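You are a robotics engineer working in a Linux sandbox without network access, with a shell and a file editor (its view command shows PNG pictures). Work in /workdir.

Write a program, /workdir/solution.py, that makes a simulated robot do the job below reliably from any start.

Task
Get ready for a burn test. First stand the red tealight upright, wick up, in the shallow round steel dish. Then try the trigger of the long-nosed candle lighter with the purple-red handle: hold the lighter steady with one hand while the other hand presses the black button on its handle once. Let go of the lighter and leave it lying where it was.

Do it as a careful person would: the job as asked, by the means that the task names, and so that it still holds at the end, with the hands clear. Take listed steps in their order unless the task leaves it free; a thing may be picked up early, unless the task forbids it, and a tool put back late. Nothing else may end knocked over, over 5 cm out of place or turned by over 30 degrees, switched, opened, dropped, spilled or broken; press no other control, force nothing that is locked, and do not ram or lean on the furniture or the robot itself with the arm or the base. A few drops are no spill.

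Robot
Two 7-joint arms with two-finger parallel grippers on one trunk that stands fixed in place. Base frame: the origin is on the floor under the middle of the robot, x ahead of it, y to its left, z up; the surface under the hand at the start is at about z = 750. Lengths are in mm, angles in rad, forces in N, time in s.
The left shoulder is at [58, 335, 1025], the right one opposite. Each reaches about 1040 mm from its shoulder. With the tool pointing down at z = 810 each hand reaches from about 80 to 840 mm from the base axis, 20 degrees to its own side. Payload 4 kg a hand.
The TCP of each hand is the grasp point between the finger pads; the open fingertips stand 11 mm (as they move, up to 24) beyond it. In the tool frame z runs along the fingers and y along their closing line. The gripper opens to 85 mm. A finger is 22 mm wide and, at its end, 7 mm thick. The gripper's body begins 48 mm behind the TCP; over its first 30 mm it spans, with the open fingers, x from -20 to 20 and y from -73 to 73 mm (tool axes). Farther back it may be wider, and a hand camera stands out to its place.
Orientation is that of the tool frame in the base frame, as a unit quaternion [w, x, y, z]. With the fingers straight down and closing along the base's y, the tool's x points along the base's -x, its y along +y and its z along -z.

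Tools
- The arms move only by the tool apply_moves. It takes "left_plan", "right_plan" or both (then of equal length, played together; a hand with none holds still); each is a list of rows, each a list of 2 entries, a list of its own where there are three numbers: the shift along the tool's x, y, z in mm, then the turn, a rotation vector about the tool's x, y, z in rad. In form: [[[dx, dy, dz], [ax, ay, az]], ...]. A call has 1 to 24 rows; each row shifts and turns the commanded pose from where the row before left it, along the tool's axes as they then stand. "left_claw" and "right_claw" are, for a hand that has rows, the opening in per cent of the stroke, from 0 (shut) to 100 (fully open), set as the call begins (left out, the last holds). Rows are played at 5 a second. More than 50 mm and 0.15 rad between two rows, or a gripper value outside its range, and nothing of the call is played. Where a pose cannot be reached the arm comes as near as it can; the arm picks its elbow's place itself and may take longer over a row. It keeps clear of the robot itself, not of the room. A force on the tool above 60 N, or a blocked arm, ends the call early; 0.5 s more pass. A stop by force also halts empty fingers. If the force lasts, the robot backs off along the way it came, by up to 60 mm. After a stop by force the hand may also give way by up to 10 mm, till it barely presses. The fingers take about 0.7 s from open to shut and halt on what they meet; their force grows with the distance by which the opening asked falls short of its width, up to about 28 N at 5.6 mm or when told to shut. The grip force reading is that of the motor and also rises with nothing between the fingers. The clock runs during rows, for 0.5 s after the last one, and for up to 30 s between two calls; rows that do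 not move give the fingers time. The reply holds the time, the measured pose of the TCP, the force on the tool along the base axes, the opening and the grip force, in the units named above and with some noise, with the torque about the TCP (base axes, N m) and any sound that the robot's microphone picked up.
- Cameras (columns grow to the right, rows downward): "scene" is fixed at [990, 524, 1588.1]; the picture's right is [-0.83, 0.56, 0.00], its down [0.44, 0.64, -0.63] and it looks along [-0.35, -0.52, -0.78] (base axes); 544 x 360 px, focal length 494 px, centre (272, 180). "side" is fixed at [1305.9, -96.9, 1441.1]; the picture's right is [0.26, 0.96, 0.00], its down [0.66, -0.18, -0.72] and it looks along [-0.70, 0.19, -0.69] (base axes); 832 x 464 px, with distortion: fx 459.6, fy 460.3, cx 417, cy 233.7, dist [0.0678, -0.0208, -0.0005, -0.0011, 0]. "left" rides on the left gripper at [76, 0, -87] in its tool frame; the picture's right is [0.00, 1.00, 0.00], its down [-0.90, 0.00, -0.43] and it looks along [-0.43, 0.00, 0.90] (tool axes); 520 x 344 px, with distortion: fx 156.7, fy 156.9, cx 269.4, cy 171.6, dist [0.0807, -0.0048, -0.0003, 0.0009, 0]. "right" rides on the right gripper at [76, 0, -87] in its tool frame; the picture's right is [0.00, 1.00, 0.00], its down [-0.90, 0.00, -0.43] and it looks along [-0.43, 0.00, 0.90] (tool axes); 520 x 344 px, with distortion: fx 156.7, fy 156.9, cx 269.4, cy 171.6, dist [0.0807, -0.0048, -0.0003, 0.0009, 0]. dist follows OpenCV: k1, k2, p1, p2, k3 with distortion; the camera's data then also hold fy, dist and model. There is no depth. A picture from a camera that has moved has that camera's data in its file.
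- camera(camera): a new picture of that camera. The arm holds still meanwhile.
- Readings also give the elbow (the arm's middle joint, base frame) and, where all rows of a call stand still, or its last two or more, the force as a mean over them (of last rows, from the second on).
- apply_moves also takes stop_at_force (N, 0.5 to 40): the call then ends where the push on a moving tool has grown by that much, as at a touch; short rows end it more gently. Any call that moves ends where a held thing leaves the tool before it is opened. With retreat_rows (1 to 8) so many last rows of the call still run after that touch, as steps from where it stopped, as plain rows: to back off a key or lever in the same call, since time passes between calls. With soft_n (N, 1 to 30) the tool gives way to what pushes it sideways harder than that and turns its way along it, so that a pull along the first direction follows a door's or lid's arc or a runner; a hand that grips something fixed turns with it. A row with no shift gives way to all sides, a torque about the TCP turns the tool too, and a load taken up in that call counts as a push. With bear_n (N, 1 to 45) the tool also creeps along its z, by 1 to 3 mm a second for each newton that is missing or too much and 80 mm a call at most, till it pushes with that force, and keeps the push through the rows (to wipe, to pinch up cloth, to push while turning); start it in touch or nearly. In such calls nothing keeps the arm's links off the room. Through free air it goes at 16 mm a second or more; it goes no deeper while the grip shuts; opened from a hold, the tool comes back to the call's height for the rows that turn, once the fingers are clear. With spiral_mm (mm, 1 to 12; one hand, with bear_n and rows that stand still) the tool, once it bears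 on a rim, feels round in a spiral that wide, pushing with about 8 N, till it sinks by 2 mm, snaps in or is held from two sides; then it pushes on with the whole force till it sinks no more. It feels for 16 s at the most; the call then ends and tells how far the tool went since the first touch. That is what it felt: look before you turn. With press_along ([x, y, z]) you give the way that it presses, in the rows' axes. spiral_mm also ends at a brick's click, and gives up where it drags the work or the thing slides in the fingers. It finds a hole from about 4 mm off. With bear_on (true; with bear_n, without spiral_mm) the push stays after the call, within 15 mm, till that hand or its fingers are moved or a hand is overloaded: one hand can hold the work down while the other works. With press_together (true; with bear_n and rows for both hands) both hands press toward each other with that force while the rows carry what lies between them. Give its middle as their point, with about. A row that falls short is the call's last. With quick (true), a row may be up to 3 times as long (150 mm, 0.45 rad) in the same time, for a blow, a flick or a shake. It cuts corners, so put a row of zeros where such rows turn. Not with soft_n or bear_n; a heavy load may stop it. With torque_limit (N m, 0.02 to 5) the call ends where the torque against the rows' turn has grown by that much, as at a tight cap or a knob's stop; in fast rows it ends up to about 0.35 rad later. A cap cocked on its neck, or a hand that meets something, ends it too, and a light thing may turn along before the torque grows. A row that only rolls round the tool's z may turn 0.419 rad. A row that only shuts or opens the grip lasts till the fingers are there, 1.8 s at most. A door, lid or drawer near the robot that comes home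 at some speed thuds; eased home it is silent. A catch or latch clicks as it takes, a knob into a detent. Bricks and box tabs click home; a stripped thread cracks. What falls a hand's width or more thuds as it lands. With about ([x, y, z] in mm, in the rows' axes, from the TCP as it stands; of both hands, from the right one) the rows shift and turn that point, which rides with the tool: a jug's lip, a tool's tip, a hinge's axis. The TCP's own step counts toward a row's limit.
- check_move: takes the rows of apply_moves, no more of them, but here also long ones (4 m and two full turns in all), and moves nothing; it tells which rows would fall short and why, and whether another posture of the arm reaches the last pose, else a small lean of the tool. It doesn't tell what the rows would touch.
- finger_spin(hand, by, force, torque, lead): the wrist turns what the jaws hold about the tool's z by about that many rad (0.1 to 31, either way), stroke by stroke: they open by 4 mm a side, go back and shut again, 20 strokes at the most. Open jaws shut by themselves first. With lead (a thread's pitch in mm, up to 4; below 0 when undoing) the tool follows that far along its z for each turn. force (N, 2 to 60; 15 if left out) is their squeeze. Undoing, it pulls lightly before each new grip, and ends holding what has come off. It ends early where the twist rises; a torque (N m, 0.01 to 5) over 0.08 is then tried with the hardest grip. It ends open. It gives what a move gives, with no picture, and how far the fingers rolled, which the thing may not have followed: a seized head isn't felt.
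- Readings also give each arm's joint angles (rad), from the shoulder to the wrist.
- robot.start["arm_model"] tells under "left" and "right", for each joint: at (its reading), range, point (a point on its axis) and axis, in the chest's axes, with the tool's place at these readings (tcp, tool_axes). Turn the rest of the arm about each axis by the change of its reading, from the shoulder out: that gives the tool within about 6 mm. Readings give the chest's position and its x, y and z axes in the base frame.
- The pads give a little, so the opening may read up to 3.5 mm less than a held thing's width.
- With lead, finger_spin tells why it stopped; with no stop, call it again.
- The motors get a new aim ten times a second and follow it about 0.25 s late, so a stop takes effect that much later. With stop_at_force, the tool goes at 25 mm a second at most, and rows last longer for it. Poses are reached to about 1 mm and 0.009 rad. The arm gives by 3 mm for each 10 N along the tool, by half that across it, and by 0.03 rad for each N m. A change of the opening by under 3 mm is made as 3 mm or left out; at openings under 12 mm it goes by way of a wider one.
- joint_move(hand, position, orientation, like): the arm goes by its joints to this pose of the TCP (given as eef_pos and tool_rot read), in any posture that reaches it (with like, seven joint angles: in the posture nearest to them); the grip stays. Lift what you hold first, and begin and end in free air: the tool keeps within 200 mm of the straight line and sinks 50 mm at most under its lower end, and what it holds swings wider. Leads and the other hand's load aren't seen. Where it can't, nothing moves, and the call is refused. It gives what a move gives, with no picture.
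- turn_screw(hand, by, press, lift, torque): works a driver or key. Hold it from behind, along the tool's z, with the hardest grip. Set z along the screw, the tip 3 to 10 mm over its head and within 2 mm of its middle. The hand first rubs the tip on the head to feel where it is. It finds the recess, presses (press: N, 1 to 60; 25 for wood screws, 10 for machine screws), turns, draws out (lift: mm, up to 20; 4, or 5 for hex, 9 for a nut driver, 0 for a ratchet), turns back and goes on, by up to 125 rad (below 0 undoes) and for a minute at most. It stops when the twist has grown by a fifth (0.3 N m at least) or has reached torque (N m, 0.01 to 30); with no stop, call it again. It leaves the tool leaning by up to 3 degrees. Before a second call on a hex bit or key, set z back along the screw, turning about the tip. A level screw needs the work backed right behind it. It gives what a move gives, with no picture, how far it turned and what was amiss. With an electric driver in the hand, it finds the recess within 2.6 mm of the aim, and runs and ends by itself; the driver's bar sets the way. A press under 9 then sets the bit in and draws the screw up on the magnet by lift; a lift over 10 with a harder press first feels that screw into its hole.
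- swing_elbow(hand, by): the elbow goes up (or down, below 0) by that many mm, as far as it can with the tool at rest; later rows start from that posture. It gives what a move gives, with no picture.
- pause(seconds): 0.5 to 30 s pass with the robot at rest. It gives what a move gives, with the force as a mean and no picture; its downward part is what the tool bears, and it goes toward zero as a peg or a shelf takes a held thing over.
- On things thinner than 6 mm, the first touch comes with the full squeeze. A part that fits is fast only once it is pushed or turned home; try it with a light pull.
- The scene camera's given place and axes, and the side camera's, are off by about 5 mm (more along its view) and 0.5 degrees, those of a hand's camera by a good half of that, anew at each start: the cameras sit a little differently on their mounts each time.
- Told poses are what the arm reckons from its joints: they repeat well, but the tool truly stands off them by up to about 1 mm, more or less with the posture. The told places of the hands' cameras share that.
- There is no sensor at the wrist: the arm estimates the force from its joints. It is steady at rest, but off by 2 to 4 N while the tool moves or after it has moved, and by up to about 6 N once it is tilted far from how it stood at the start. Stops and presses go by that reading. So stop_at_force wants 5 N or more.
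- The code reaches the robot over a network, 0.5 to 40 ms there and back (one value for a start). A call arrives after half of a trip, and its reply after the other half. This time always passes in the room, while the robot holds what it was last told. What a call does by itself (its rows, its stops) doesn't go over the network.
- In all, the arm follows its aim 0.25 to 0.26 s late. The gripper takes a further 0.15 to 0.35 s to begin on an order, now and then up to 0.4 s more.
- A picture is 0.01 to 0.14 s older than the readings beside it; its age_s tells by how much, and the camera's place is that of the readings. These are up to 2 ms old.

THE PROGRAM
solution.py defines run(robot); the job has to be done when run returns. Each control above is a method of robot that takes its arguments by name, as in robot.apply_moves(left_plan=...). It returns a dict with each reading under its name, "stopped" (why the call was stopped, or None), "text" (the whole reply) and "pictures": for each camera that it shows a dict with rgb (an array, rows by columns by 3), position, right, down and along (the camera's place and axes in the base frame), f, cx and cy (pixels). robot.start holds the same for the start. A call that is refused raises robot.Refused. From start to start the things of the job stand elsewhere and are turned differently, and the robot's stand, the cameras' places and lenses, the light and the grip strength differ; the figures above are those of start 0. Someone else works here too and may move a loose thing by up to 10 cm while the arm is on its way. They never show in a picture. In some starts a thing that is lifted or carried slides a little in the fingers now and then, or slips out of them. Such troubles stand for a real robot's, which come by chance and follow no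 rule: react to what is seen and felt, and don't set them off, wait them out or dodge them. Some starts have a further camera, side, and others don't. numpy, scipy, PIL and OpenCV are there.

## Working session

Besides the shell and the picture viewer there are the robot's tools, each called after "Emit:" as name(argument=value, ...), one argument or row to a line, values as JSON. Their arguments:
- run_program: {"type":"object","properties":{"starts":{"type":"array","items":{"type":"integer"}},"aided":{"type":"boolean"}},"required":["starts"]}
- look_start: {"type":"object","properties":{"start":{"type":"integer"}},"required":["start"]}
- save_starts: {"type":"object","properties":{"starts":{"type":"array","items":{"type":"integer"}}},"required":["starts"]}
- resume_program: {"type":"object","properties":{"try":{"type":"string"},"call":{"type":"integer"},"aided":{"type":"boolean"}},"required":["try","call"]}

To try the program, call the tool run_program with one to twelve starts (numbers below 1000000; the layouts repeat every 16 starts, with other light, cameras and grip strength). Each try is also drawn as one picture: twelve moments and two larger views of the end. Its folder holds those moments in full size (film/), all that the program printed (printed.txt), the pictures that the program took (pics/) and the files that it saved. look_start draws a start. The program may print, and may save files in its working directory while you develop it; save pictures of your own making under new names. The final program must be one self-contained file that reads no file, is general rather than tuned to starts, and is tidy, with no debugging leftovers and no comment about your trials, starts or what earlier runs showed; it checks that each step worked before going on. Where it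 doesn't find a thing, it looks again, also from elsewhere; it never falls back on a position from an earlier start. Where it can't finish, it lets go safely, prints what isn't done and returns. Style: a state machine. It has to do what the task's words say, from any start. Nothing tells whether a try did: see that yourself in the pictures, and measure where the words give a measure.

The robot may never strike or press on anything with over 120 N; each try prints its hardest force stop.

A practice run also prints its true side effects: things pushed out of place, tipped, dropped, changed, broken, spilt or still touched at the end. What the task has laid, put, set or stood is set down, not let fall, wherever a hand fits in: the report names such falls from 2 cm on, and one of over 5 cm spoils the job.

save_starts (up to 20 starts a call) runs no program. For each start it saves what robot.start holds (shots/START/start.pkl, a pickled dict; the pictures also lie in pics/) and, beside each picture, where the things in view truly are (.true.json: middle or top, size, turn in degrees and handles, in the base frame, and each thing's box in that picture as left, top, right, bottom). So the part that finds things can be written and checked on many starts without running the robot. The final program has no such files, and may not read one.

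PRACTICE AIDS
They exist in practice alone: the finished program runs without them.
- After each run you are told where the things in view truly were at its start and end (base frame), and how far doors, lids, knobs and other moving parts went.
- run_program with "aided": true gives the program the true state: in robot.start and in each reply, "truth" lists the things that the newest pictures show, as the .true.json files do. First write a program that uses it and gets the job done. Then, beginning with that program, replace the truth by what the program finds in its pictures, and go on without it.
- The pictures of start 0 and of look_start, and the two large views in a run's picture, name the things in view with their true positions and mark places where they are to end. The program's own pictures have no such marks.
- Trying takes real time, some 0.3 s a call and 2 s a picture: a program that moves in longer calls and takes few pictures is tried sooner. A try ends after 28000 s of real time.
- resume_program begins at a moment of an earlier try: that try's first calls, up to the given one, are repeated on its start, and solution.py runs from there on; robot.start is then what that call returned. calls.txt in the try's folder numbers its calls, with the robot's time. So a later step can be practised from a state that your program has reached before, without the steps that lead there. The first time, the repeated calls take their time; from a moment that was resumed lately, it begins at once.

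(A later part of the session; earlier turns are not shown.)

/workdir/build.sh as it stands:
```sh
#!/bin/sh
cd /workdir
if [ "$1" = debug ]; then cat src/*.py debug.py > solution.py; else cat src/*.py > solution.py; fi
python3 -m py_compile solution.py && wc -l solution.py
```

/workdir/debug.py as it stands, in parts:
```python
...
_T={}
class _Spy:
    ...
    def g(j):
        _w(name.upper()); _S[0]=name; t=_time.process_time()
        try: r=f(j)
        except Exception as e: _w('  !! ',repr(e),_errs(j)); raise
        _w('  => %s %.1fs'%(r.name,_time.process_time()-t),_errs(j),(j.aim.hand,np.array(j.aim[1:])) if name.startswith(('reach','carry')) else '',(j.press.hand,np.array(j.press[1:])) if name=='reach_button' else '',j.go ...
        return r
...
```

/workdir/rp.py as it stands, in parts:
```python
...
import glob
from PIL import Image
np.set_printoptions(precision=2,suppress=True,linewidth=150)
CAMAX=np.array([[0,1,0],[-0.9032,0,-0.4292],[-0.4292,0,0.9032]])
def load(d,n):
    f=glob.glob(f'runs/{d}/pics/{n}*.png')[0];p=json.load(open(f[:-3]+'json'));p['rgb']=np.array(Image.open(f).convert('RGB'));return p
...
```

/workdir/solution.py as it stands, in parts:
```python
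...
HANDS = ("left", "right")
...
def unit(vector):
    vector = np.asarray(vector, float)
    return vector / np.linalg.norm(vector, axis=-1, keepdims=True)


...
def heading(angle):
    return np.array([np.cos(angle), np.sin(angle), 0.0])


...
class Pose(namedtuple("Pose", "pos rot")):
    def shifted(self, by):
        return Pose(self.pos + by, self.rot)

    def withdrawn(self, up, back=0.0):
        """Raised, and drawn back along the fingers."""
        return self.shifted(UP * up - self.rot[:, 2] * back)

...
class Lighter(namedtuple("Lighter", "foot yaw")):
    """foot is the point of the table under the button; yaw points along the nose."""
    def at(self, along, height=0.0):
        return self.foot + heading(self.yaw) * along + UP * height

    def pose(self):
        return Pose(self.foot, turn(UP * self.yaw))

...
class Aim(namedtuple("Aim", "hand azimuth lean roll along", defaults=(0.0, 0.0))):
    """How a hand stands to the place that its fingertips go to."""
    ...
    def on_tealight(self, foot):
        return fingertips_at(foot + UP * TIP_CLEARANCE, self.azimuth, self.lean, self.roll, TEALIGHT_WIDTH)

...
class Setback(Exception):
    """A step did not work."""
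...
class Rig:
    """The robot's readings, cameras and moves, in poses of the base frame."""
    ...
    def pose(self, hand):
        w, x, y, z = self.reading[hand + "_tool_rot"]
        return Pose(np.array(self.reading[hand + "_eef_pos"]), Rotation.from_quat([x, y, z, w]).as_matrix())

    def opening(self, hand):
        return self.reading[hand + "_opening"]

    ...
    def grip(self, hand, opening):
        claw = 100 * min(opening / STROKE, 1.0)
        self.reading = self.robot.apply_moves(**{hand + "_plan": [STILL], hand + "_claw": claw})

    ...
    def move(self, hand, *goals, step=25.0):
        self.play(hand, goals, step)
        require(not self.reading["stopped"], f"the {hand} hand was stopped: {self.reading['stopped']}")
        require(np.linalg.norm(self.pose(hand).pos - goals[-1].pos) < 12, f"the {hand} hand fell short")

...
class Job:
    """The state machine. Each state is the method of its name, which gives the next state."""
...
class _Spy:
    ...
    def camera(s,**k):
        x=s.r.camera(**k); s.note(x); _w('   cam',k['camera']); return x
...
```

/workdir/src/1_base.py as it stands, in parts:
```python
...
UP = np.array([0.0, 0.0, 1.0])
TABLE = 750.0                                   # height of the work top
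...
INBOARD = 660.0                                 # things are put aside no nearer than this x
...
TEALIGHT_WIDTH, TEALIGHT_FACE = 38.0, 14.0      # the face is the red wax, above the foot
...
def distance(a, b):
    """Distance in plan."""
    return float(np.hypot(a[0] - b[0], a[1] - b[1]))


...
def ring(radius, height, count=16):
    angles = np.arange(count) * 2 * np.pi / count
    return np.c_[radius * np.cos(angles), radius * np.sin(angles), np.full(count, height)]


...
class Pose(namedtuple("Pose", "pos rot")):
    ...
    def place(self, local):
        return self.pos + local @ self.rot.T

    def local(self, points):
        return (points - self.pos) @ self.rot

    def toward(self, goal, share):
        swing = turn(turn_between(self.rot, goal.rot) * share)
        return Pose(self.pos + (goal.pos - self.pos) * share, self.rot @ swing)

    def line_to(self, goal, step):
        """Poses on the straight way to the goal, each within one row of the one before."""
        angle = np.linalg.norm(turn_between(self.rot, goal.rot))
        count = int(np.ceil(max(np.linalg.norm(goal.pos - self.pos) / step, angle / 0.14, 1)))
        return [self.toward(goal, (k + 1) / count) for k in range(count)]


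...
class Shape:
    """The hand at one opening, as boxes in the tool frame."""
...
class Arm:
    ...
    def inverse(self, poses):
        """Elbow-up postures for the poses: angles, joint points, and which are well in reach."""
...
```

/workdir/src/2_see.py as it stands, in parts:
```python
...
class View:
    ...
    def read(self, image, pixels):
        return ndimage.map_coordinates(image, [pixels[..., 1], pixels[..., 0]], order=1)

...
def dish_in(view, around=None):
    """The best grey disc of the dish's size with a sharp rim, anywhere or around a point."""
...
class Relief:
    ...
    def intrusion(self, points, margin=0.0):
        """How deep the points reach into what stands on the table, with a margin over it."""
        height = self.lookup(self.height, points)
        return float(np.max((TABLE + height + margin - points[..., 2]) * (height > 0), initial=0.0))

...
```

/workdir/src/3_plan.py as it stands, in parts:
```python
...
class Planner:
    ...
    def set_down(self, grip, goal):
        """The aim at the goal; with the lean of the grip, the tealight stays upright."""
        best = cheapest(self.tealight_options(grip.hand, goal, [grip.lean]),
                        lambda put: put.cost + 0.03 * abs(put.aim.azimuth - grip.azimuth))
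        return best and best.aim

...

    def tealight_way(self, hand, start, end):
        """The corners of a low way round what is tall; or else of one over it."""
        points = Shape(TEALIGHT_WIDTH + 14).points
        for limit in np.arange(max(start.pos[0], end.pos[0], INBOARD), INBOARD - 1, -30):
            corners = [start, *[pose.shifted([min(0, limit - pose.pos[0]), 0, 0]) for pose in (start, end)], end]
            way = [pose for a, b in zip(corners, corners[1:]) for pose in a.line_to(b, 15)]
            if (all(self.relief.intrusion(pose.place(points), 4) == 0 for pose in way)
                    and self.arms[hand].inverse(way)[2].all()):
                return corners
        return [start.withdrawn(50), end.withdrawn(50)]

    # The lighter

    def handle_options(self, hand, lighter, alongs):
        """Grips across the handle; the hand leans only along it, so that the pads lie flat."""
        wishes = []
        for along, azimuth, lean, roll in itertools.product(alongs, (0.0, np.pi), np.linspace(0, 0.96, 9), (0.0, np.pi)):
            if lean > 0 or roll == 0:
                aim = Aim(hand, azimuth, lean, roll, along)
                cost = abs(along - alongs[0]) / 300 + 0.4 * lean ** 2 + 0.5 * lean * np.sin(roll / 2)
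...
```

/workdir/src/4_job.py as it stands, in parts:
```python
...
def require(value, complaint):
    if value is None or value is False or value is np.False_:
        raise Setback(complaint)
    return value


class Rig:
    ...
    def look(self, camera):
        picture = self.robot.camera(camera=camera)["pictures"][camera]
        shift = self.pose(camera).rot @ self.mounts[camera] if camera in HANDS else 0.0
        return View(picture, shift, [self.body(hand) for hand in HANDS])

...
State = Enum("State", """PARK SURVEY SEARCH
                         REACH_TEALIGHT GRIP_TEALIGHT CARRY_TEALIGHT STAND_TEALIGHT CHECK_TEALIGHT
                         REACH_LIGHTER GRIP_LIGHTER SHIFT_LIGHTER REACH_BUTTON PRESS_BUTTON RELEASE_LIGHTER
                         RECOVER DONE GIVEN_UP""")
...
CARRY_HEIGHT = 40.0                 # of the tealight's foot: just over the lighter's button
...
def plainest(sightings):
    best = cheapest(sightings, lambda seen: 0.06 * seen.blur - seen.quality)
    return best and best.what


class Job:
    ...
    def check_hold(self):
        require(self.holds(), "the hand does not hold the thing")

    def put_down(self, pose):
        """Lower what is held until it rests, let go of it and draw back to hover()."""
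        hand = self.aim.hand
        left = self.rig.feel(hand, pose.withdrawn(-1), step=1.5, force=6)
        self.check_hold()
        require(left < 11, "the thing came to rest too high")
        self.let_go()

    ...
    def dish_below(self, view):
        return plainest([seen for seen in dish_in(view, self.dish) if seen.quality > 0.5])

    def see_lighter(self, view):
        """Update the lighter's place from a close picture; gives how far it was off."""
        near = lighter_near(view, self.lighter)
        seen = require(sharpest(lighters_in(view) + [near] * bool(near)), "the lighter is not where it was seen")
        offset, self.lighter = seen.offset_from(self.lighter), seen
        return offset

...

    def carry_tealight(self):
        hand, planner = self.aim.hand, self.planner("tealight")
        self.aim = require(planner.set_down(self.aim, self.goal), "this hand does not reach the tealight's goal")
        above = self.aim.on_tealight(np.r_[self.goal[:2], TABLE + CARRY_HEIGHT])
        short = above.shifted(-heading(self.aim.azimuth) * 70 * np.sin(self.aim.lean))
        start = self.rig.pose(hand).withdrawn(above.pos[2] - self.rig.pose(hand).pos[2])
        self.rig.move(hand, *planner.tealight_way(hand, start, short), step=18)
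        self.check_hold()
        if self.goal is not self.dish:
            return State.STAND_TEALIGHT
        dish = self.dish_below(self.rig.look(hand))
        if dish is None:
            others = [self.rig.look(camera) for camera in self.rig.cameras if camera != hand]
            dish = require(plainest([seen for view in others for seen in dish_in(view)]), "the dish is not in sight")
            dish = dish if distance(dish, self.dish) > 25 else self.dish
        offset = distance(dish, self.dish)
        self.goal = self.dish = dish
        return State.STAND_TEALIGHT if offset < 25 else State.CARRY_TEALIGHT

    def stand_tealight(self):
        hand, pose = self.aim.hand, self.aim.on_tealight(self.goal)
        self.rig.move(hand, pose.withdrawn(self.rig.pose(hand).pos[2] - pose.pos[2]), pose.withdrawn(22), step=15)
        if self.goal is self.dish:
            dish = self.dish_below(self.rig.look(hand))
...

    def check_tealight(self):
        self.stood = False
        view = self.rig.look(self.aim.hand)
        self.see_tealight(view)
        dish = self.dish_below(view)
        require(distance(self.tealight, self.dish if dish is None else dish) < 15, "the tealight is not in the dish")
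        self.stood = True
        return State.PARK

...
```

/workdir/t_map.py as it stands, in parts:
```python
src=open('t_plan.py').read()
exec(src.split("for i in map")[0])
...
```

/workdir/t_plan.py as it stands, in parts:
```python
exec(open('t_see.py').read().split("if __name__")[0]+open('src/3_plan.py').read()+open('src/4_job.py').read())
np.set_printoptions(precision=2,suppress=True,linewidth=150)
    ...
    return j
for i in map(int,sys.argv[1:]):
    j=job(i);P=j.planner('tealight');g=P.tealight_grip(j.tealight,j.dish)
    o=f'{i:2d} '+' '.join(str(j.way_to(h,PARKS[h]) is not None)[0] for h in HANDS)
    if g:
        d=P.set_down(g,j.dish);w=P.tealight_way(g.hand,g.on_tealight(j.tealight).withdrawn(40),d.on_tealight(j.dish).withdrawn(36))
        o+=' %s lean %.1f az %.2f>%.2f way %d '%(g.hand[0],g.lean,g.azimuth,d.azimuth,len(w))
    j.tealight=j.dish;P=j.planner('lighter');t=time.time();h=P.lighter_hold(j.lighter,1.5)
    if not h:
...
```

```bash
cd /workdir && sed -n '/^REACH_TEALIGHT/,/^REACH_LIGHTER/p' runs/012_start20/log.txt | grep -v "^   cam" | sed -E 's/ q \[[^]]*\]//' | cut -c1-190
```

```text
REACH_TEALIGHT
   mv 24.9 r 1 {'right_claw': 68.23529411764706} [559.7, -370.1, 1020.1] F [0.9, -1.78, -1.14] op 58.4   
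   mv 29.7 r 20 {} [787.8, -171.2, 981.1] F [0.3, -2.2, -0.6] op 58.4   
   mv 34.0 r 19 {} [825.2, 110.5, 843.6] F [0.74, -1.8, -1.02] op 58.4   
  => GRIP_TEALIGHT 0.8s  T[-0.21  0.13] D[-8.  5.] L[-0.01  2.36] -0.3 ('right', array([0.79, 0.9 , 0.  , 0.  ]))  
GRIP_TEALIGHT
   mv 38.6 r 20 {'stop_at_force': 8.0} [855.1, 148.3, 775.3] F [0.98, -3.04, -1.75] op 58.4   
  !!  Setback('the tealight is not between the fingers')  T[-0.13  0.22] D[-8.  5.] L[-0.01  2.36] -0.3
RECOVER
PARK
   mv 40.6 r 4 {} [835.5, 128.4, 816.8] F [1.68, -1.96, -1.95] op 58.4   
   mv 45.4 r 20 {} [760.3, -191.4, 968.5] F [0.4, -2.8, -1.7] op 58.0   
   mv 49.7 r 19 {} [560.2, -369.0, 1022.7] F [0.99, -3.29, -1.32] op 58.4   
  => SURVEY 0.9s  T[-0.13  0.22] D[-8.  5.] L[-0.01  2.36] -0.3   
  => SURVEY 0.9s  T[-0.13  0.22] D[-8.  5.] L[-0.01  2.36] -0.3   
SURVEY
  => REACH_TEALIGHT 0.6s  T[ 1.8  -4.54] D[-8.  5.] L[0.68 2.16] -0.2   
REACH_TEALIGHT
   mv 52.0 l 1 {'left_claw': 68.23529411764706} [559.6, 369.9, 1020.0] F [0.01, -2.29, 0.21] op 58.4   
   mv 57.2 l 22 {} [732.0, 320.2, 971.5] F [0.4, -1.1, 0.5] op 58.4   
   mv 62.1 l 22 {} [849.1, 223.5, 861.5] F [-0.84, -0.77, 0.12] op 58.4   
  => GRIP_TEALIGHT 1.0s  T[-0.58  0.08] D[-8.  5.] L[0.68 2.16] -0.2 ('left', array([-0.14,  0.5 ,  0.  ,  0.  ]))  
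GRIP_TEALIGHT
   mv 66.7 l 20 {'stop_at_force': 8.0} [874.4, 225.3, 778.3] F [0.05, -1.55, 0.7] op 58.4   
   mv 67.9 l 3 {'stop_at_force': 8.0} [875.5, 225.1, 778.3] F [0.08, -1.4, 0.68] op 58.4   
   mv 69.2 l 1 {'left_claw': 40.588235294117645} [875.9, 225.2, 779.0] F [0.18, -1.11, 0.59] op 36.8   
  => CARRY_TEALIGHT 0.1s  T[-0.4 -1. ] D[-8.  5.] L[0.68 2.16] -0.2   
CARRY_TEALIGHT
   mv 72.5 l 13 {} [772.4, 128.5, 868.6] F [-0.3, -1.3, 0.7] op 36.4   
   mv 75.4 l 12 {} [643.7, 8.0, 868.5] F [0.4, -0.39, -0.44] op 36.4   
  => STAND_TEALIGHT 0.2s  T[231.6 217. ] D[-8.  5.] L[0.68 2.16] -0.2 ('left', array([-0.24,  0.5 ,  0.  ,  0.  ]))  
STAND_TEALIGHT
   mv 77.5 l 10 {} [675.4, 1.4, 800.2] F [-0.37, -1.52, -0.44] op 34.4 stopped in row 10 (left hand): the held thing left the tool; the commanded pose is now the measured one  
  !!  Setback('the left hand was stopped: stopped in row 10 (left hand): the held thing left the tool; the commanded pose is now the measured one')  T[200.6 224. ] D[-8.  5.] L[0.68 2.16] -0
RECOVER
   mv 78.9 l 1 {'left_claw': 63.52941176470588} [675.4, 1.3, 800.2] F [-0.23, -1.63, -0.18] op 54.4   
   mv 81.4 l 10 {} [647.3, 8.9, 883.4] F [0.71, -1.76, -0.17] op 54.4   
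PARK
   mv 86.8 l 21 {} [630.8, 232.2, 954.8] F [0.2, -2.2, 0.7] op 54.4   
   mv 91.5 l 21 {} [560.5, 370.1, 1019.7] F [-0.36, -2.13, -0.65] op 54.4   
  => SURVEY 0.8s  T[200.6 224. ] D[-8.  5.] L[0.68 2.16] -0.2   
  => SURVEY 0.8s  T[200.6 224. ] D[-8.  5.] L[0.68 2.16] -0.2   
SURVEY
  => REACH_TEALIGHT 0.6s  T[ 2.69 -3.29] D[-8.  5.] L[0.6  2.08] -0.2   
REACH_TEALIGHT
   mv 98.4 r 24 {} [567.3, -261.7, 926.0] F [0.5, -3.0, -1.4] op 58.4   
   mv 103.5 r 23 {} [602.2, -163.1, 860.9] F [0.2, -3.7, -2.1] op 58.4   
   mv 108.6 r 23 {} [631.8, 10.4, 847.7] F [-0.03, -1.73, -1.8] op 58.4   
  => GRIP_TEALIGHT 1.0s  T[0.52 0.43] D[-8.  5.] L[0.6  2.08] -0.2 ('right', array([-0.26,  0.8 ,  0.  ,  0.  ]))  
GRIP_TEALIGHT
   mv 113.0 r 19 {'stop_at_force': 8.0} [672.1, 1.4, 777.3] F [0.42, -2.21, -1.51] op 58.4   
   mv 114.2 r 3 {'stop_at_force': 8.0} [671.3, 2.7, 776.1] F [0.55, -2.45, -1.36] op 58.4   
   mv 115.3 r 1 {'right_claw': 40.588235294117645} [671.3, 2.7, 776.1] F [0.56, -2.48, -1.4] op 36.8   
  => CARRY_TEALIGHT 0.1s  T[0.7  0.11] D[-8.  5.] L[0.6  2.08] -0.2   
CARRY_TEALIGHT
   mv 117.0 r 22 {} [685.5, -3.4, 817.0] F [1.6, -1.6, -1.2] op 34.4 stopped in row 6 (right hand): the held thing left the tool; the commanded pose is now the measured one  
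  !!  Setback('the right hand was stopped: stopped in row 6 (right hand): the held thing left the tool; the commanded pose is now the measured one')  T[ 1.7  -0.89] D[-8.  5.] L[0.6  2.08] -
RECOVER
   mv 118.1 r 1 {'right_claw': 63.52941176470588} [685.3, -3.2, 817.4] F [1.86, -1.9, -1.08] op 54.4   
   mv 120.6 r 10 {} [643.1, 6.2, 889.2] F [-0.65, -2.07, -1.73] op 54.4   
PARK
   mv 126.3 r 21 {} [636.6, -181.8, 876.2] F [0.2, -1.4, -1.5] op 54.4   
   mv 131.0 r 21 {} [600.9, -294.6, 938.3] F [0.0, -1.6, -1.0] op 54.4   
   mv 135.7 r 21 {} [560.2, -370.1, 1019.5] F [0.74, -1.4, -1.99] op 54.4   
  => SURVEY 1.0s  T[ 1.7  -0.89] D[-8.  5.] L[0.6  2.08] -0.2   
  => SURVEY 1.0s  T[ 1.7  -0.89] D[-8.  5.] L[0.6  2.08] -0.2   
SURVEY
  => REACH_TEALIGHT 0.6s  T[ 2.3 -3.4] D[-8.  5.] L[-0.39  2.02] -0.1   
REACH_TEALIGHT
   mv 142.8 r 24 {} [576.3, -264.2, 930.3] F [0.7, -1.4, -2.6] op 54.4   
   mv 148.1 r 24 {} [608.6, -157.4, 857.3] F [1.0, -1.8, -1.3] op 54.4   
   mv 153.2 r 23 {} [630.7, 10.8, 847.3] F [0.84, -0.32, -2.15] op 54.4   
  => GRIP_TEALIGHT 1.0s  T[0.29 0.43] D[-8.  5.] L[-0.39  2.02] -0.1 ('right', array([-0.26,  0.8 ,  0.  ,  0.  ]))  
GRIP_TEALIGHT
   mv 157.6 r 19 {'stop_at_force': 8.0} [670.3, 3.6, 777.0] F [0.52, -2.32, -0.11] op 54.4   
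   mv 158.7 r 3 {'stop_at_force': 8.0} [670.8, 3.0, 776.7] F [0.46, -2.43, -0.42] op 54.4   
   mv 159.8 r 1 {'right_claw': 40.588235294117645} [670.8, 3.0, 776.6] F [0.4, -2.45, -0.41] op 36.4   
  => CARRY_TEALIGHT 0.1s  T[0.51 0.25] D[-8.  5.] L[-0.39  2.02] -0.1   
CARRY_TEALIGHT
   mv 164.9 r 22 {} [901.1, -108.1, 817.6] F [0.39, -1.9, -2.77] op 36.4   
  => STAND_TEALIGHT 0.3s  T[-230.49  107.25] D[0. 1.] L[-0.39  2.02] -0.1 ('right', array([0.26, 0.8 , 0.  , 0.  ]))  
STAND_TEALIGHT
   mv 167.1 r 8 {} [959.3, -97.9, 801.7] F [0.84, -2.26, -0.61] op 36.4   
   mv 171.1 r 17 {'stop_at_force': 6} [958.8, -98.3, 783.0] F [0.59, -3.83, 2.17] op 36.4   
   mv 172.2 r 1 {'right_claw': 63.52941176470588} [958.8, -98.2, 780.3] F [0.63, -3.09, 0.81] op 54.4   
   mv 174.7 r 10 {} [916.8, -109.8, 851.9] F [0.21, -1.8, -1.65] op 54.4   
  => CHECK_TEALIGHT 0.1s  T[0. 0.] D[0. 1.] L[-0.39  2.02] -0.1   
CHECK_TEALIGHT
  => PARK 0.1s  T[-0.58  0.22] D[0. 1.] L[-0.39  2.02] -0.1   
PARK
   mv 179.8 r 18 {} [813.9, -237.2, 928.9] F [-0.6, -1.5, -1.6] op 54.4   
   mv 183.7 r 17 {} [679.5, -328.4, 985.2] F [-0.3, -2.2, -2.3] op 54.4   
   mv 187.6 r 17 {} [561.0, -369.9, 1021.6] F [0.07, -2.78, -0.72] op 54.4   
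  => SURVEY 0.9s  T[-0.58  0.22] D[0. 1.] L[-0.39  2.02] -0.1   
SURVEY
  => REACH_LIGHTER 0.6s  T[ 4.2  -1.64] D[-8.  5.] L[1.01 2.88] -0.5   
REACH_LIGHTER
```

View /workdir/runs/012_start20/film.png

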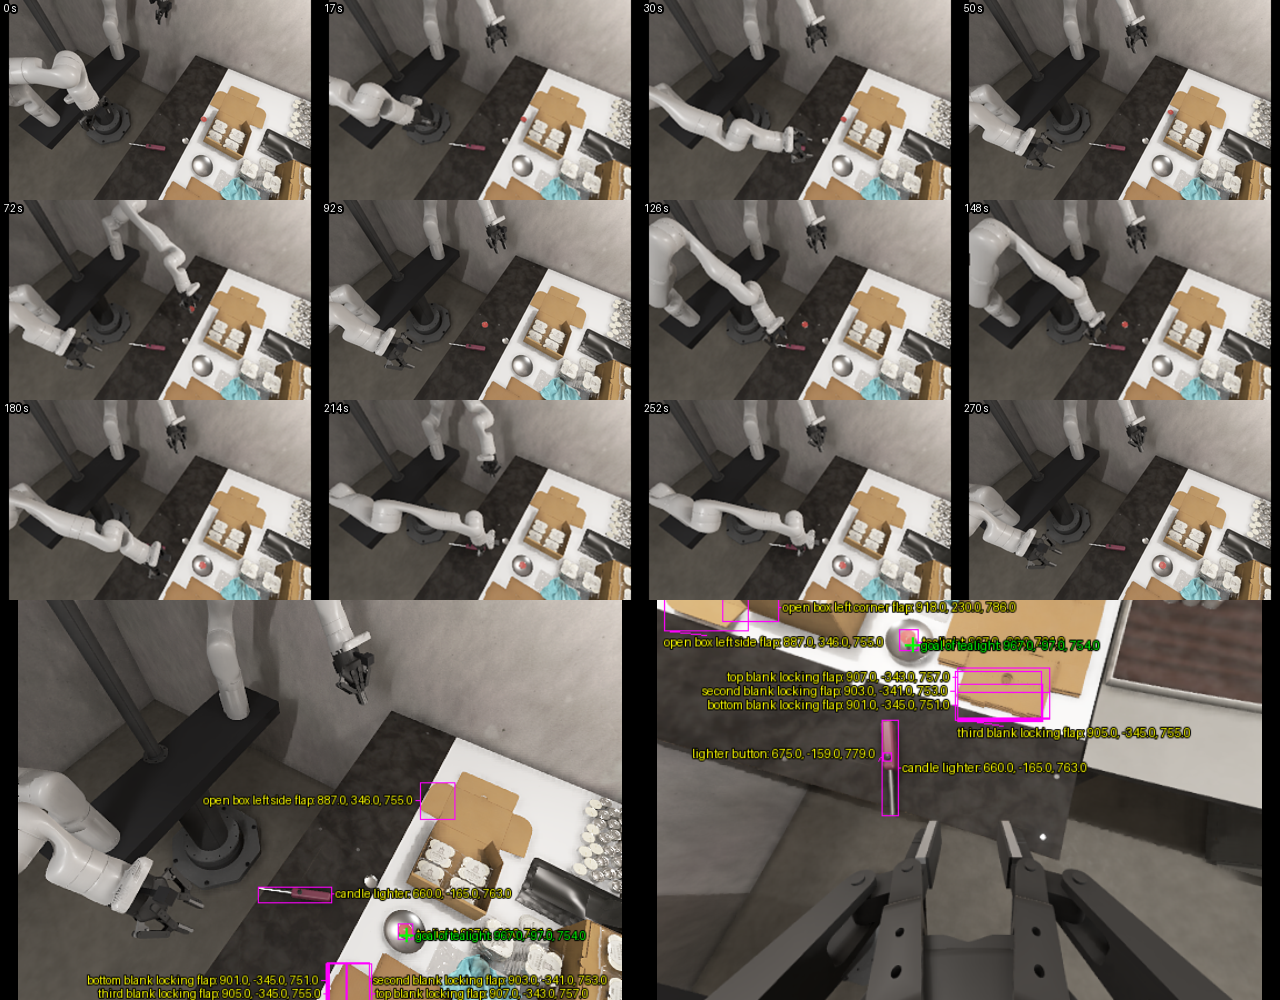

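```bash
cd /workdir && cat runs/012_start20/calls.txt | grep -n " 114.2\| 115.3\| 113.0"; cat > exp_slip.py <<'EOF'

def run(robot):
    rig=Rig(robot) if 'arm_model' in robot.start and len(robot.start['pictures'])>2 else None
    if rig is None:
        rig=Rig.__new__(Rig);rig.robot=robot;rig.reading=robot.start
    def T():
        return np.array([t for t in rig.reading['truth'] if t['name']=='tealight'][0]['centre'])
    aim=Aim('right',-0.26,0.8)
    rig.reading=robot.camera(camera='right')
    for k in range(18):
        sq=(3.5,2.0,5.0)[k%3]
        foot=np.r_[T()[:2],750];pose=aim.on_tealight(foot)
        rig.move('right',pose.withdrawn(25),pose,step=8)
        rig.grip('right',38-sq);o=(rig.opening('right'),rig.reading['right_grasp_force'])
        d0=T()-rig.pose('right').pos
        try:
            rig.move('right',pose.withdrawn(40),pose.withdrawn(40).shifted([0,100,0]),pose.withdrawn(40),step=18)
            d1=T()-rig.pose('right').pos
            rig.move('right',pose,step=6)
            print(k,sq,o,'slide',np.round(d1-d0,1))
        except Setback as e:
            print(k,sq,o,'SLIP',str(e)[25:50],T()-foot)
        rig.grip('right',58)
        rig.move('right',rig.pose('right').withdrawn(25))
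        rig.reading=robot.camera(camera='right')
EOF
cat src/*.py exp_slip.py > solution.py
```

```text
45:45 113.0 s apply_moves
46:46 113.0 s camera
47:47 114.2 s apply_moves
48:48 115.3 s apply_moves
```

Emit:
resume_program(
  try="012_start20",
  call=47,
  aided=true,
)

```text
start 20: the program crashed; ended at 114 s after 1 calls; force stops 0; side effects: none; picture: runs/013_start20/film.png
truly, at the start (base frame, mm): tealight middle [863.0, 156.0, 757.0], turned 138.0 degrees; burn dish top [967.0, -97.0, 754.0], turned 161.0 degrees; candle lighter middle [660.0, -164.0, 763.0], turned -157.0 degrees; lighter button middle [675.0, -158.0, 779.0], slid to -0.0 (shut 0.0, open 3.0)
truly, at the end (base frame, mm): tealight middle [679.0, 0.0, 757.0], turned 132.0 degrees; burn dish top [967.0, -97.0, 754.0], turned 161.0 degrees; candle lighter middle [660.0, -164.0, 763.0], turned -157.0 degrees; lighter button middle [675.0, -158.0, 779.0], slid to -0.0 (shut 0.0, open 3.0); spent tealight cup middle [830.0, -24.0, 757.0], turned -90.0 degrees; candle pack middle [963.0, 79.0, 760.0], turned 2.0 degrees; steel test dish middle [967.0, -97.0, 757.0], turned 161.0 degrees; candle pack middle [966.0, 160.0, 760.0], turned 0.0 degrees; open box left corner flap middle [918.0, 230.0, 786.0], turned to 2.0 degrees (shut 90.0, open 0.0); open cardboard box middle [1019.0, 114.0, 785.0], turned 0.0 degrees; bottom blank left front corner flap middle [976.0, -206.0, 751.0], turned to 0.0 degrees (shut 90.0, open 0.0); second blank left front corner flap middle [980.0, -203.0, 753.0], turned to 0.0 degrees (shut 90.0, open 0.0); third blank left front corner flap middle [980.0, -206.0, 755.0], turned to 0.0 degrees (shut 90.0, open 0.0); top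 blank left front corner flap middle [984.0, -205.0, 757.0], turned to 0.0 degrees (shut 90.0, open 0.0); candle pack middle [1061.0, 79.0, 760.0], turned 0.0 degrees; open box left side flap middle [887.0, 346.0, 755.0], turned to 7.0 degrees (shut 90.0, open 0.0)
truly, parts that move: lighter button slides from 0 (shut) to 3 (open) mm: -0 at the start, -0 to -0 on the way, -0 at the end; open box left side flap turns from 90 (shut) to 0 (open) degrees: 7 at the start, 7 to 7 on the way, 7 at the end; open box left corner flap turns from 90 (shut) to 0 (open) degrees: 2 at the start, 2 to 2 on the way, 2 at the end; bottom blank locking flap turns from 90 (shut) to 0 (open) degrees: -0 at the start, -0 to -0 on the way, -0 at the end; second blank locking flap turns from 90 (shut) to 0 (open) degrees: -0 at the start, -0 to -0 on the way, -0 at the end; third blank locking flap turns from 90 (shut) to 0 (open) degrees: -0 at the start, -0 to -0 on the way, -0 at the end; top blank locking flap turns from 90 (shut) to 0 (open) degrees: -0 at the start, -0 to -0 on the way, -0 at the end; third blank left front corner flap turns from 90 (shut) to 0 (open) degrees: 0 at the start, 0 to 0 on the way, 0 at the end
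Traceback (most recent call last):
  File "solution.py", line 1186, in run
    rig.move('right',pose.withdrawn(25),pose,step=8)
    ~~~~~~~~^^^^^^^^^^^^^^^^^^^^^^^^^^^^^^^^^^^^^^^^
  File "solution.py", line 819, in move
    self.play(hand, goals, step)
    ~~~~~~~~~^^^^^^^^^^^^^^^^^^^
  File "solution.py", line 809, in play
    poses = [self.pose(hand)]
             ~~~~~~~~~^^^^^^
  File "solution.py", line 779, in pose
    w, x, y, z = self.reading[hand + "_tool_rot"]
                 ~~~~~~~~~~~~^^^^^^^^^^^^^^^^^^^^
KeyError: 'right_tool_rot'
```

```bash
cd /workdir && sed -i "s/rig.reading=robot.camera(camera='right')/rig.reading=dict(rig.reading,**robot.camera(camera='right'))/" exp_slip.py && cat src/*.py exp_slip.py > solution.py
```

```text
(no output)
```

Emit:
resume_program(
  try="012_start20",
  call=47,
  aided=true,
)

```text
start 20: the program ran to its end; ended at 316 s after 124 calls; force stops 0; side effects: none; picture: runs/014_start20/film.png
truly, at the start (base frame, mm): tealight middle [863.0, 156.0, 757.0], turned 138.0 degrees; burn dish top [967.0, -97.0, 754.0], turned 161.0 degrees; candle lighter middle [660.0, -164.0, 763.0], turned -157.0 degrees; lighter button middle [675.0, -158.0, 779.0], slid to -0.0 (shut 0.0, open 3.0)
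truly, at the end (base frame, mm): tealight middle [679.0, 74.0, 757.0], turned 131.0 degrees; burn dish top [967.0, -97.0, 754.0], turned 161.0 degrees; candle lighter middle [660.0, -164.0, 763.0], turned -157.0 degrees; lighter button middle [675.0, -158.0, 779.0], slid to -0.0 (shut 0.0, open 3.0); spent tealight cup middle [830.0, -24.0, 757.0], turned -90.0 degrees; open box left corner flap middle [918.0, 230.0, 786.0], turned to 2.0 degrees (shut 90.0, open 0.0); candle pack middle [963.0, 79.0, 760.0], turned 2.0 degrees; candle pack middle [966.0, 160.0, 760.0], turned 0.0 degrees; steel test dish middle [967.0, -97.0, 757.0], turned 161.0 degrees; open box left side flap middle [887.0, 346.0, 755.0], turned to 7.0 degrees (shut 90.0, open 0.0); open cardboard box middle [1019.0, 114.0, 785.0], turned 0.0 degrees; open box back wall middle [1019.0, 234.0, 751.0], turned to 0.0 degrees (shut 90.0, open 0.0); candle pack middle [1061.0, 79.0, 760.0], turned 0.0 degrees; candle pack middle [1070.0, 157.0, 760.0], turned 0.0 degrees; bottom blank left front corner flap middle [976.0, -206.0, 751.0], turned to 0.0 degrees (shut 90.0, open 0.0); second blank left front corner flap middle [980.0, -203.0, 753.0], turned to 0.0 degrees (shut 90.0, open 0.0)
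truly, parts that move: lighter button slides from 0 (shut) to 3 (open) mm: -0 at the start, -0 to -0 on the way, -0 at the end; open box left corner flap turns from 90 (shut) to 0 (open) degrees: 2 at the start, 2 to 2 on the way, 2 at the end; bottom blank left front corner flap turns from 90 (shut) to 0 (open) degrees: 0 at the start, 0 to 0 on the way, 0 at the end; second blank left front corner flap turns from 90 (shut) to 0 (open) degrees: 0 at the start, 0 to 0 on the way, 0 at the end; third blank left front corner flap turns from 90 (shut) to 0 (open) degrees: 0 at the start, 0 to 0 on the way, 0 at the end; top blank left front corner flap turns from 90 (shut) to 0 (open) degrees: 0 at the start, 0 to 0 on the way, 0 at the end; open box left side flap turns from 90 (shut) to 0 (open) degrees: 7 at the start, 7 to 7 on the way, 7 at the end; open box back wall turns from 90 (shut) to 0 (open) degrees: 0 at the start, 0 to 0 on the way, 0 at the end
0 3.5 (36.4, 6.5) slide [ 0.5  0.  -0.2]
1 2.0 (36.8, 1.2) slide [-0.1  1.  -0.3]
2 5.0 (36.4, 10.5) slide [ 0.4  0.2 -1. ]
3 3.5 (36.8, 4.9) SLIP d: stopped in row 10 (rig [ 0. 62.  7.]
4 2.0 (36.8, 2.2) slide [ 0.7 -0.3 -0.6]
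5 5.0 (36.8, 10.3) slide [ 0.7 -0.4 -0.2]
6 3.5 (36.8, 4.1) slide [ 0.5 -0.3 -0.1]
7 2.0 (36.8, 0.8) slide [ 0.   0.2 -0.8]
8 5.0 (36.8, 9.9) slide [ 1.1 -0.4 -0.3]
9 3.5 (36.8, 4.6) SLIP d: stopped in row 17 (rig [-1. 15.  7.]
10 2.0 (36.8, 2.3) slide [-0.1 -0.3 -0.5]
11 5.0 (36.4, 8.7) slide [-0.7 -0.5 -1.2]
12 3.5 (36.8, 4.4) slide [ 0.2  0.3 -3.8]
13 2.0 (36.8, 1.3) slide [-0.2  0.   1. ]
14 5.0 (36.4, 10.3) SLIP d: stopped in row 5 (righ [ 0. -1.  7.]
15 3.5 (36.8, 6.1) slide [ 0.3  0.2 -1. ]
16 2.0 (36.8, 1.0) slide [ 0.9 -0.1  0.2]
17 5.0 (36.4, 10.2) slide [ 0.3 -0.3 -1. ]
```

```bash
cd /workdir && ./build.sh >/dev/null; python3 replay.py carry,stand,check $(ls runs | grep -E "^0(06|07|11|12)_") 2>&1 | cut -c1-120
```

```text
start1 042_right carry_tealight  D(0.0 q0.71)
start1 049_right check_tealight  T(0.3 q1.00) D(0.0 q0.85)
start13 027_left carry_tealight  D(1.0 q0.67)
start13 034_left check_tealight  T(0.2 q1.00) D(1.0 q0.80)
start3 026_right carry_tealight  D(1.0 q0.56)
start3 033_right check_tealight  T(1.4 q1.00) D(1.0 q0.76)
start8 041_right carry_tealight  D(1.4 q0.71)
start8 048_right check_tealight  T(1.4 q1.00) D(1.4 q0.90)
start11 026_right carry_tealight  D(2.2 q0.62)
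start11 028_right stand_tealight  D(1.0 q0.61)
start11 033_right check_tealight  T(0.6 q1.00) D(2.2 q0.73)
start12 024_right carry_tealight  D(1.4 q0.86)
start12 026_right stand_tealight  D(1.4 q0.85)
start12 031_right check_tealight  T(1.4 q1.00) D(1.4 q0.90)
start4 025_right carry_tealight  D(2.0 q0.53)
start4 027_right stand_tealight  D(2.0 q0.57)
start4 032_right check_tealight  T(1.8 q1.00) D(2.2 q0.74)
start9 047_right carry_tealight  D(3.2 q0.89)
start9 050_right stand_tealight  D(1.4 q0.69)
start9 055_right check_tealight  T(1.4 q1.00) D(1.4 q0.92)
start11 026_right carry_tealight  D(2.2 q0.63)
start11 028_right stand_tealight  D(1.0 q0.60)
start11 033_right check_tealight  T(0.3 q1.00) D(1.0 q0.72)
start2 046_right carry_tealight  D(2.0 q0.86)
start2 048_right stand_tealight  D(2.0 q0.88)
start2 053_right check_tealight  T(1.4 q1.00) D(2.0 q0.91)
start5 028_right carry_tealight  D(1.4 q0.78)
start5 030_right stand_tealight  D(1.4 q0.87)
start5 035_right check_tealight  T(0.9 q1.00) D(1.4 q0.92)
start6 046_right carry_tealight  D(2.2 q0.64)
start6 049_right stand_tealight  D(1.0 q0.76)
start6 054_right check_tealight  T(1.4 q1.00) D(1.0 q0.86)
start7 043_left carry_tealight  D(1.0 q0.82)
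start7 045_left stand_tealight  D(1.0 q0.86)
start7 050_left check_tealight  T(0.3 q1.00) D(1.0 q0.92)
start10 027_right carry_tealight  D(2.2 q0.81)
start10 029_right stand_tealight  D(1.0 q0.80)
start10 034_right check_tealight  T(0.8 q1.00) D(2.2 q0.89)
start14 023_right carry_tealight  D(1.4 q0.85)
start14 025_right stand_tealight  D(1.4 q0.70)
start14 030_right check_tealight  T(0.7 q1.00) D(1.4 q0.89)
start15 028_right carry_tealight  D(1.4 q0.63)
start15 030_right stand_tealight  D(1.4 q0.60)
start15 035_right check_tealight  T(2.3 q1.00) D(1.4 q0.81)
start20 087_right carry_tealight  D(1.0 q0.56)
start20 090_right stand_tealight  D(1.0 q0.59)
start20 094_right check_tealight  T(0.6 q1.00) D(2.2 q0.75)
```

```bash
cd /workdir && python3 - <<'EOF'
p='src/3_plan.py';s=open(p).read()
a=s.index('    def tealight_way(');b=s.index('    # The lighter')
s=s[:a]+'''    def tealight_way(self, hand, start, end, foot):
        """A way that stays low and leads over bare table; foot is the tealight's, in the tool frame."""
        points, under = Shape(TEALIGHT_WIDTH + 14).points, ring(TEALIGHT_WIDTH / 2 + 4, TABLE, 8)
        courses = [[start, end]]
        for lane, share in itertools.product(np.arange(INBOARD, 900, 30), (0.0, 0.25, 0.5)):
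            bends = [start.toward(end, share), start.toward(end, 1 - share)]
            courses.append([start, *[bend.shifted([lane - bend.pos[0], 0, 0]) for bend in bends], end])
        ways = []
        for course in courses:
            way = [start] + [pose for a, b in zip(course, course[1:]) for pose in a.line_to(b, 17)]
            lifts = ndimage.maximum_filter1d([self.relief.intrusion(pose.place(points), 4) for pose in way], 3)
            over_things = sum(self.relief.intrusion(pose.place(foot) * (1 - UP) + under) > 0 for pose in way)
            ways.append((len(way) + 4 * over_things + lifts.sum() / 3, list(map(Pose.withdrawn, way, lifts))))
        ways.sort(key=lambda way: way[0])
        return next((way for _, way in ways if self.arms[hand].inverse(way)[2].all()), ways[0][1])

'''+s[b:]
open(p,'w').write(s)
p='src/4_job.py';s=open(p).read()
a=s.index('    def carry_tealight(');b=s.index('    def check_tealight(')
s=s[:a]+'''    def carry_tealight(self):
        hand, planner = self.aim.hand, self.planner("tealight")
        self.aim = require(planner.set_down(self.aim, self.goal), "this hand does not reach the tealight's goal")
        pose, put = self.rig.pose(hand), self.aim.on_tealight(self.goal)
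        end = put.withdrawn(TABLE + CARRY_HEIGHT - self.goal[2])
        way = planner.tealight_way(hand, pose.withdrawn(end.pos[2] - pose.pos[2]), end, put.local(self.goal))
        self.rig.move(hand, *way, put.withdrawn(22), step=18)
        self.check_hold()
        return State.STAND_TEALIGHT

    def stand_tealight(self):
        if self.goal is self.dish:
            offset = self.see_dish()
            self.goal = self.dish
            if offset > 14:
                return State.CARRY_TEALIGHT
        pose = self.aim.on_tealight(self.goal)
        self.rig.move(self.aim.hand, pose.withdrawn(11), step=6)
        self.put_down(pose)
        self.tealight = self.goal
        return State.CHECK_TEALIGHT if self.goal is self.dish else State.PARK

'''+s[b:]
s=s.replace('''    def see_lighter(self, view):''','''    def see_dish(self):
        """Update the dish's place from the hand over it, or else from farther off; gives how far it was off."""
        seen = self.dish_below(self.rig.look(self.aim.hand))
        if seen is None:
            views = [self.rig.look(camera) for camera in self.rig.cameras if camera != self.aim.hand]
            seen = require(plainest([seen for view in views for seen in dish_in(view)]), "the dish is not in sight")
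            if distance(seen, self.dish) < 25:
                return 0.0
        offset, self.dish = distance(seen, self.dish), seen
        return offset

    def see_lighter(self, view):''')
open(p,'w').write(s)
s=open('t_plan.py').read()
s=s.replace("w=P.tealight_way(g.hand,g.on_tealight(j.tealight).withdrawn(40),d.on_tealight(j.dish).withdrawn(36))","put=d.on_tealight(j.dish);t=time.time();w=P.tealight_way(g.hand,g.on_tealight(j.tealight).withdrawn(40),put.withdrawn(36),put.local(j.dish));t=time.time()-t;F=np.array([p.place(put.local(j.dish)) for p in w]);im=cv2.cvtColor(np.uint8(P.relief.height*3),cv2.COLOR_GRAY2RGB);im=cv2.resize(im,None,fx=2,fy=2,interpolation=0);[cv2.circle(im,(int((f[1]+560)/2.5),int((f[0]-440)/2.5)),2,(255,int(max(0,255-10*(f[2]-790))),0),-1) for f in F];IM.append(im[20:250,60:380])")
s=s.replace("o+=' %s lean %.1f az %.2f>%.2f way %d '%(g.hand[0],g.lean,g.azimuth,d.azimuth,len(w))","o+=' %s lean %.1f az %.2f>%.2f way %d top %.0f %.1fs'%(g.hand[0],g.lean,g.azimuth,d.azimuth,len(w),F[:,2].max()-750,t)")
s=s.replace("for i in map(int","IM=[]\nfor i in map(int")
s=s.replace("    j.tealight=j.dish;P","    print(o);continue\n    j.tealight=j.dish;P")
s+="\nfrom PIL import Image\nImage.fromarray(np.vstack([np.hstack(IM[k:k+4]) for k in range(0,16,4)])).save('v/a.png')\n"
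open('t_way2.py','w').write(s)
EOF
python3 t_way2.py $(seq 0 15)
```

```text
 0 T T r lean 0.7 az 0.57>0.30 way 33 top 40 0.1s
 1 T T r lean 0.8 az 0.45>-0.06 way 16 top 40 0.1s
 2 T T r lean 0.4 az 0.74>-0.02 way 26 top 40 0.1s
 3 T T r lean 0.8 az 0.07>0.21 way 23 top 40 0.1s
 4 T T r lean 0.9 az 0.30>0.01 way 39 top 72 0.1s
 5 T T r lean 0.3 az 0.59>0.45 way 19 top 40 0.1s
 6 T T r lean 0.8 az 0.92>0.06 way 23 top 40 0.1s
 7 T T l lean 0.2 az -0.03>-0.59 way 15 top 40 0.1s
 8 T T l lean 0.0 az -0.33>-0.49 way 9 top 40 0.1s
 9 T T l lean 0.9 az 0.39>-0.69 way 33 top 40 0.1s
10 T T r lean 0.5 az 0.76>0.08 way 23 top 40 0.1s
11 T T l lean 0.9 az -0.69>0.02 way 32 top 40 0.1s
12 T T r lean 0.2 az 0.72>0.81 way 19 top 40 0.1s
13 T T l lean 0.7 az 0.07>-0.45 way 24 top 40 0.1s
14 T T r lean 0.4 az 0.69>0.38 way 19 top 40 0.2s
15 T T r lean 0.6 az 1.09>0.57 way 17 top 40 0.1s
```

View /workdir/v/a.png

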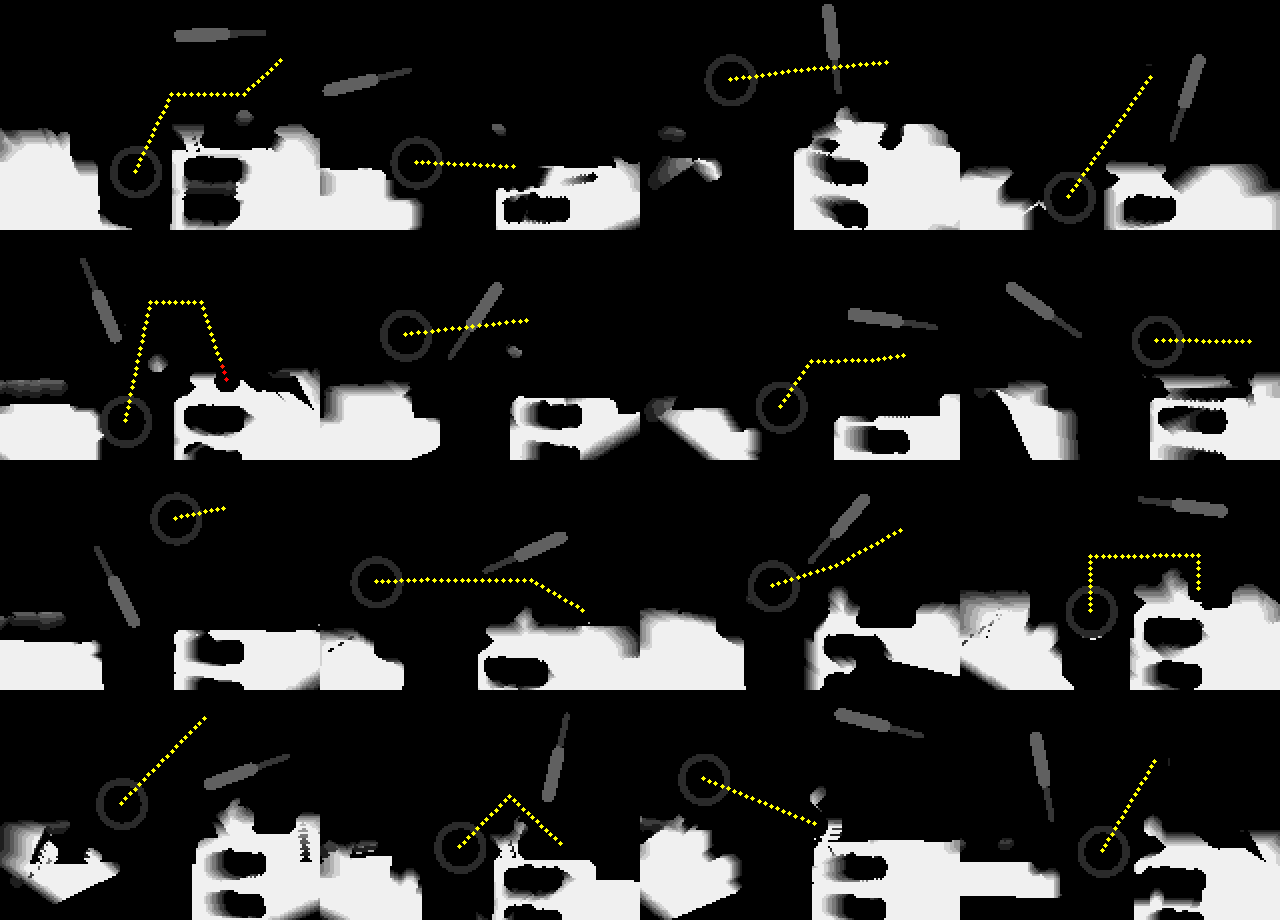

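```bash
cd /workdir && cat > cases.py <<'EOF'

# ---- practice only: forced troubles, chosen by layout
def _once(name, fn, before=True, when=lambda j: True):
    f=getattr(Job,name); done=[]
    def g(j):
        if before and not done and when(j): done.append(1); fn(j)
        r=f(j)
        if not before and not done and when(j): done.append(1); fn(j)
        return r
    setattr(Job,name,g)
def _drop_at(place):
    def fn(j):
        h=j.aim.hand; foot=place(j); aim=j.planner('tealight').set_down(j.aim,np.r_[foot[:2],750]) or j.aim
        put=aim.on_tealight(np.r_[foot[:2],790]); p=j.rig.pose(h)
        j.rig.move(h,*j.planner('tealight').tealight_way(h,p.withdrawn(put.pos[2]-p.pos[2]),put,put.local(np.r_[foot[:2],790])),step=18)
        j.rig.grip(h,46); j.rig.grip(h,34.5); j.rig.look(h); print('dropped',_T['tealight']); raise Setback('forced drop')
    _once('carry_tealight',fn)
def rim(r): _drop_at(lambda j: np.array(_T['burn dish']['top'])+r*unit((j.tealight-j.dish)*[1,1,0]))
def onlighter(along,aside): _drop_at(lambda j: j.lighter.at(along)+aside*heading(j.lighter.yaw+np.pi/2))
def dishoff(dx,dy):
    def fn(j): j.goal=j.dish=j.dish+[dx,dy,0]
    _once('carry_tealight',fn)
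def lighteroff(dx,dy,dyaw,state='reach_lighter'):
    def fn(j): j.lighter=Lighter(j.lighter.foot+[dx,dy,0],j.lighter.yaw+dyaw)
    _once(state,fn)
def noside():
    i=Rig.__init__
    def g(s,r): i(s,r); s.cameras=[c for c in s.cameras if c!='side']
    Rig.__init__=g
def blind():
    noside(); f=Job.survey
    def g(j):
        if j.visits[State.SURVEY]==1: print('blind'); return State.SEARCH
        return f(j)
    Job.survey=g
def noscene():
    i=Rig.__init__
    def g(s,r): i(s,r); s.cameras=list(HANDS)
    Rig.__init__=g
_LAY={}
_run=run
def run(robot):
    t=[t for t in robot.start['truth'] if t['name']=='tealight'][0]['centre']
    k=min(_LAY,key=lambda k:distance(_LAY[k],t)); print('layout',k,CASES.get(k)); exec(CASES.get(k,''))
    _run(robot)
EOF
python3 - <<'EOF'
import json,glob
L={}
for i in range(16):
    for f in glob.glob(f'/workdir/shots/{i}/pics/*.true.json'):
        d=json.load(open(f)); d=d if isinstance(d,list) else d.get('things',d)
        for t in d:
            if t['name']=='tealight': L[i]=t['centre'][:2]
s=open('/workdir/cases.py').read().replace('_LAY={}','_LAY='+repr(L));open('/workdir/cases.py','w').write(s);print(L)
EOF
cat > case.sh <<'EOF'
#!/bin/sh
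cd /workdir; cat src/*.py debug.py cases.py > solution.py; echo "CASES=$1" >> solution.py; python3 -m py_compile solution.py
EOF
chmod +x case.sh; ./case.sh "{5:'rim(50)',10:'rim(60)',15:'rim(55)',3:'rim(42)'}"
```

```text
{0: [642.0, 292.0], 1: [907.0, 73.0], 2: [647.0, 206.0], 3: [683.0, 66.0], 4: [863.0, 156.0], 5: [716.0, 107.0], 6: [804.0, 248.0], 7: [769.0, 314.0], 8: [610.0, 149.0], 9: [865.0, 247.0], 10: [666.0, 241.0], 11: [812.0, 187.0], 12: [561.0, 101.0], 13: [873.0, 190.0], 14: [824.0, 26.0], 15: [668.0, 77.0]}
```

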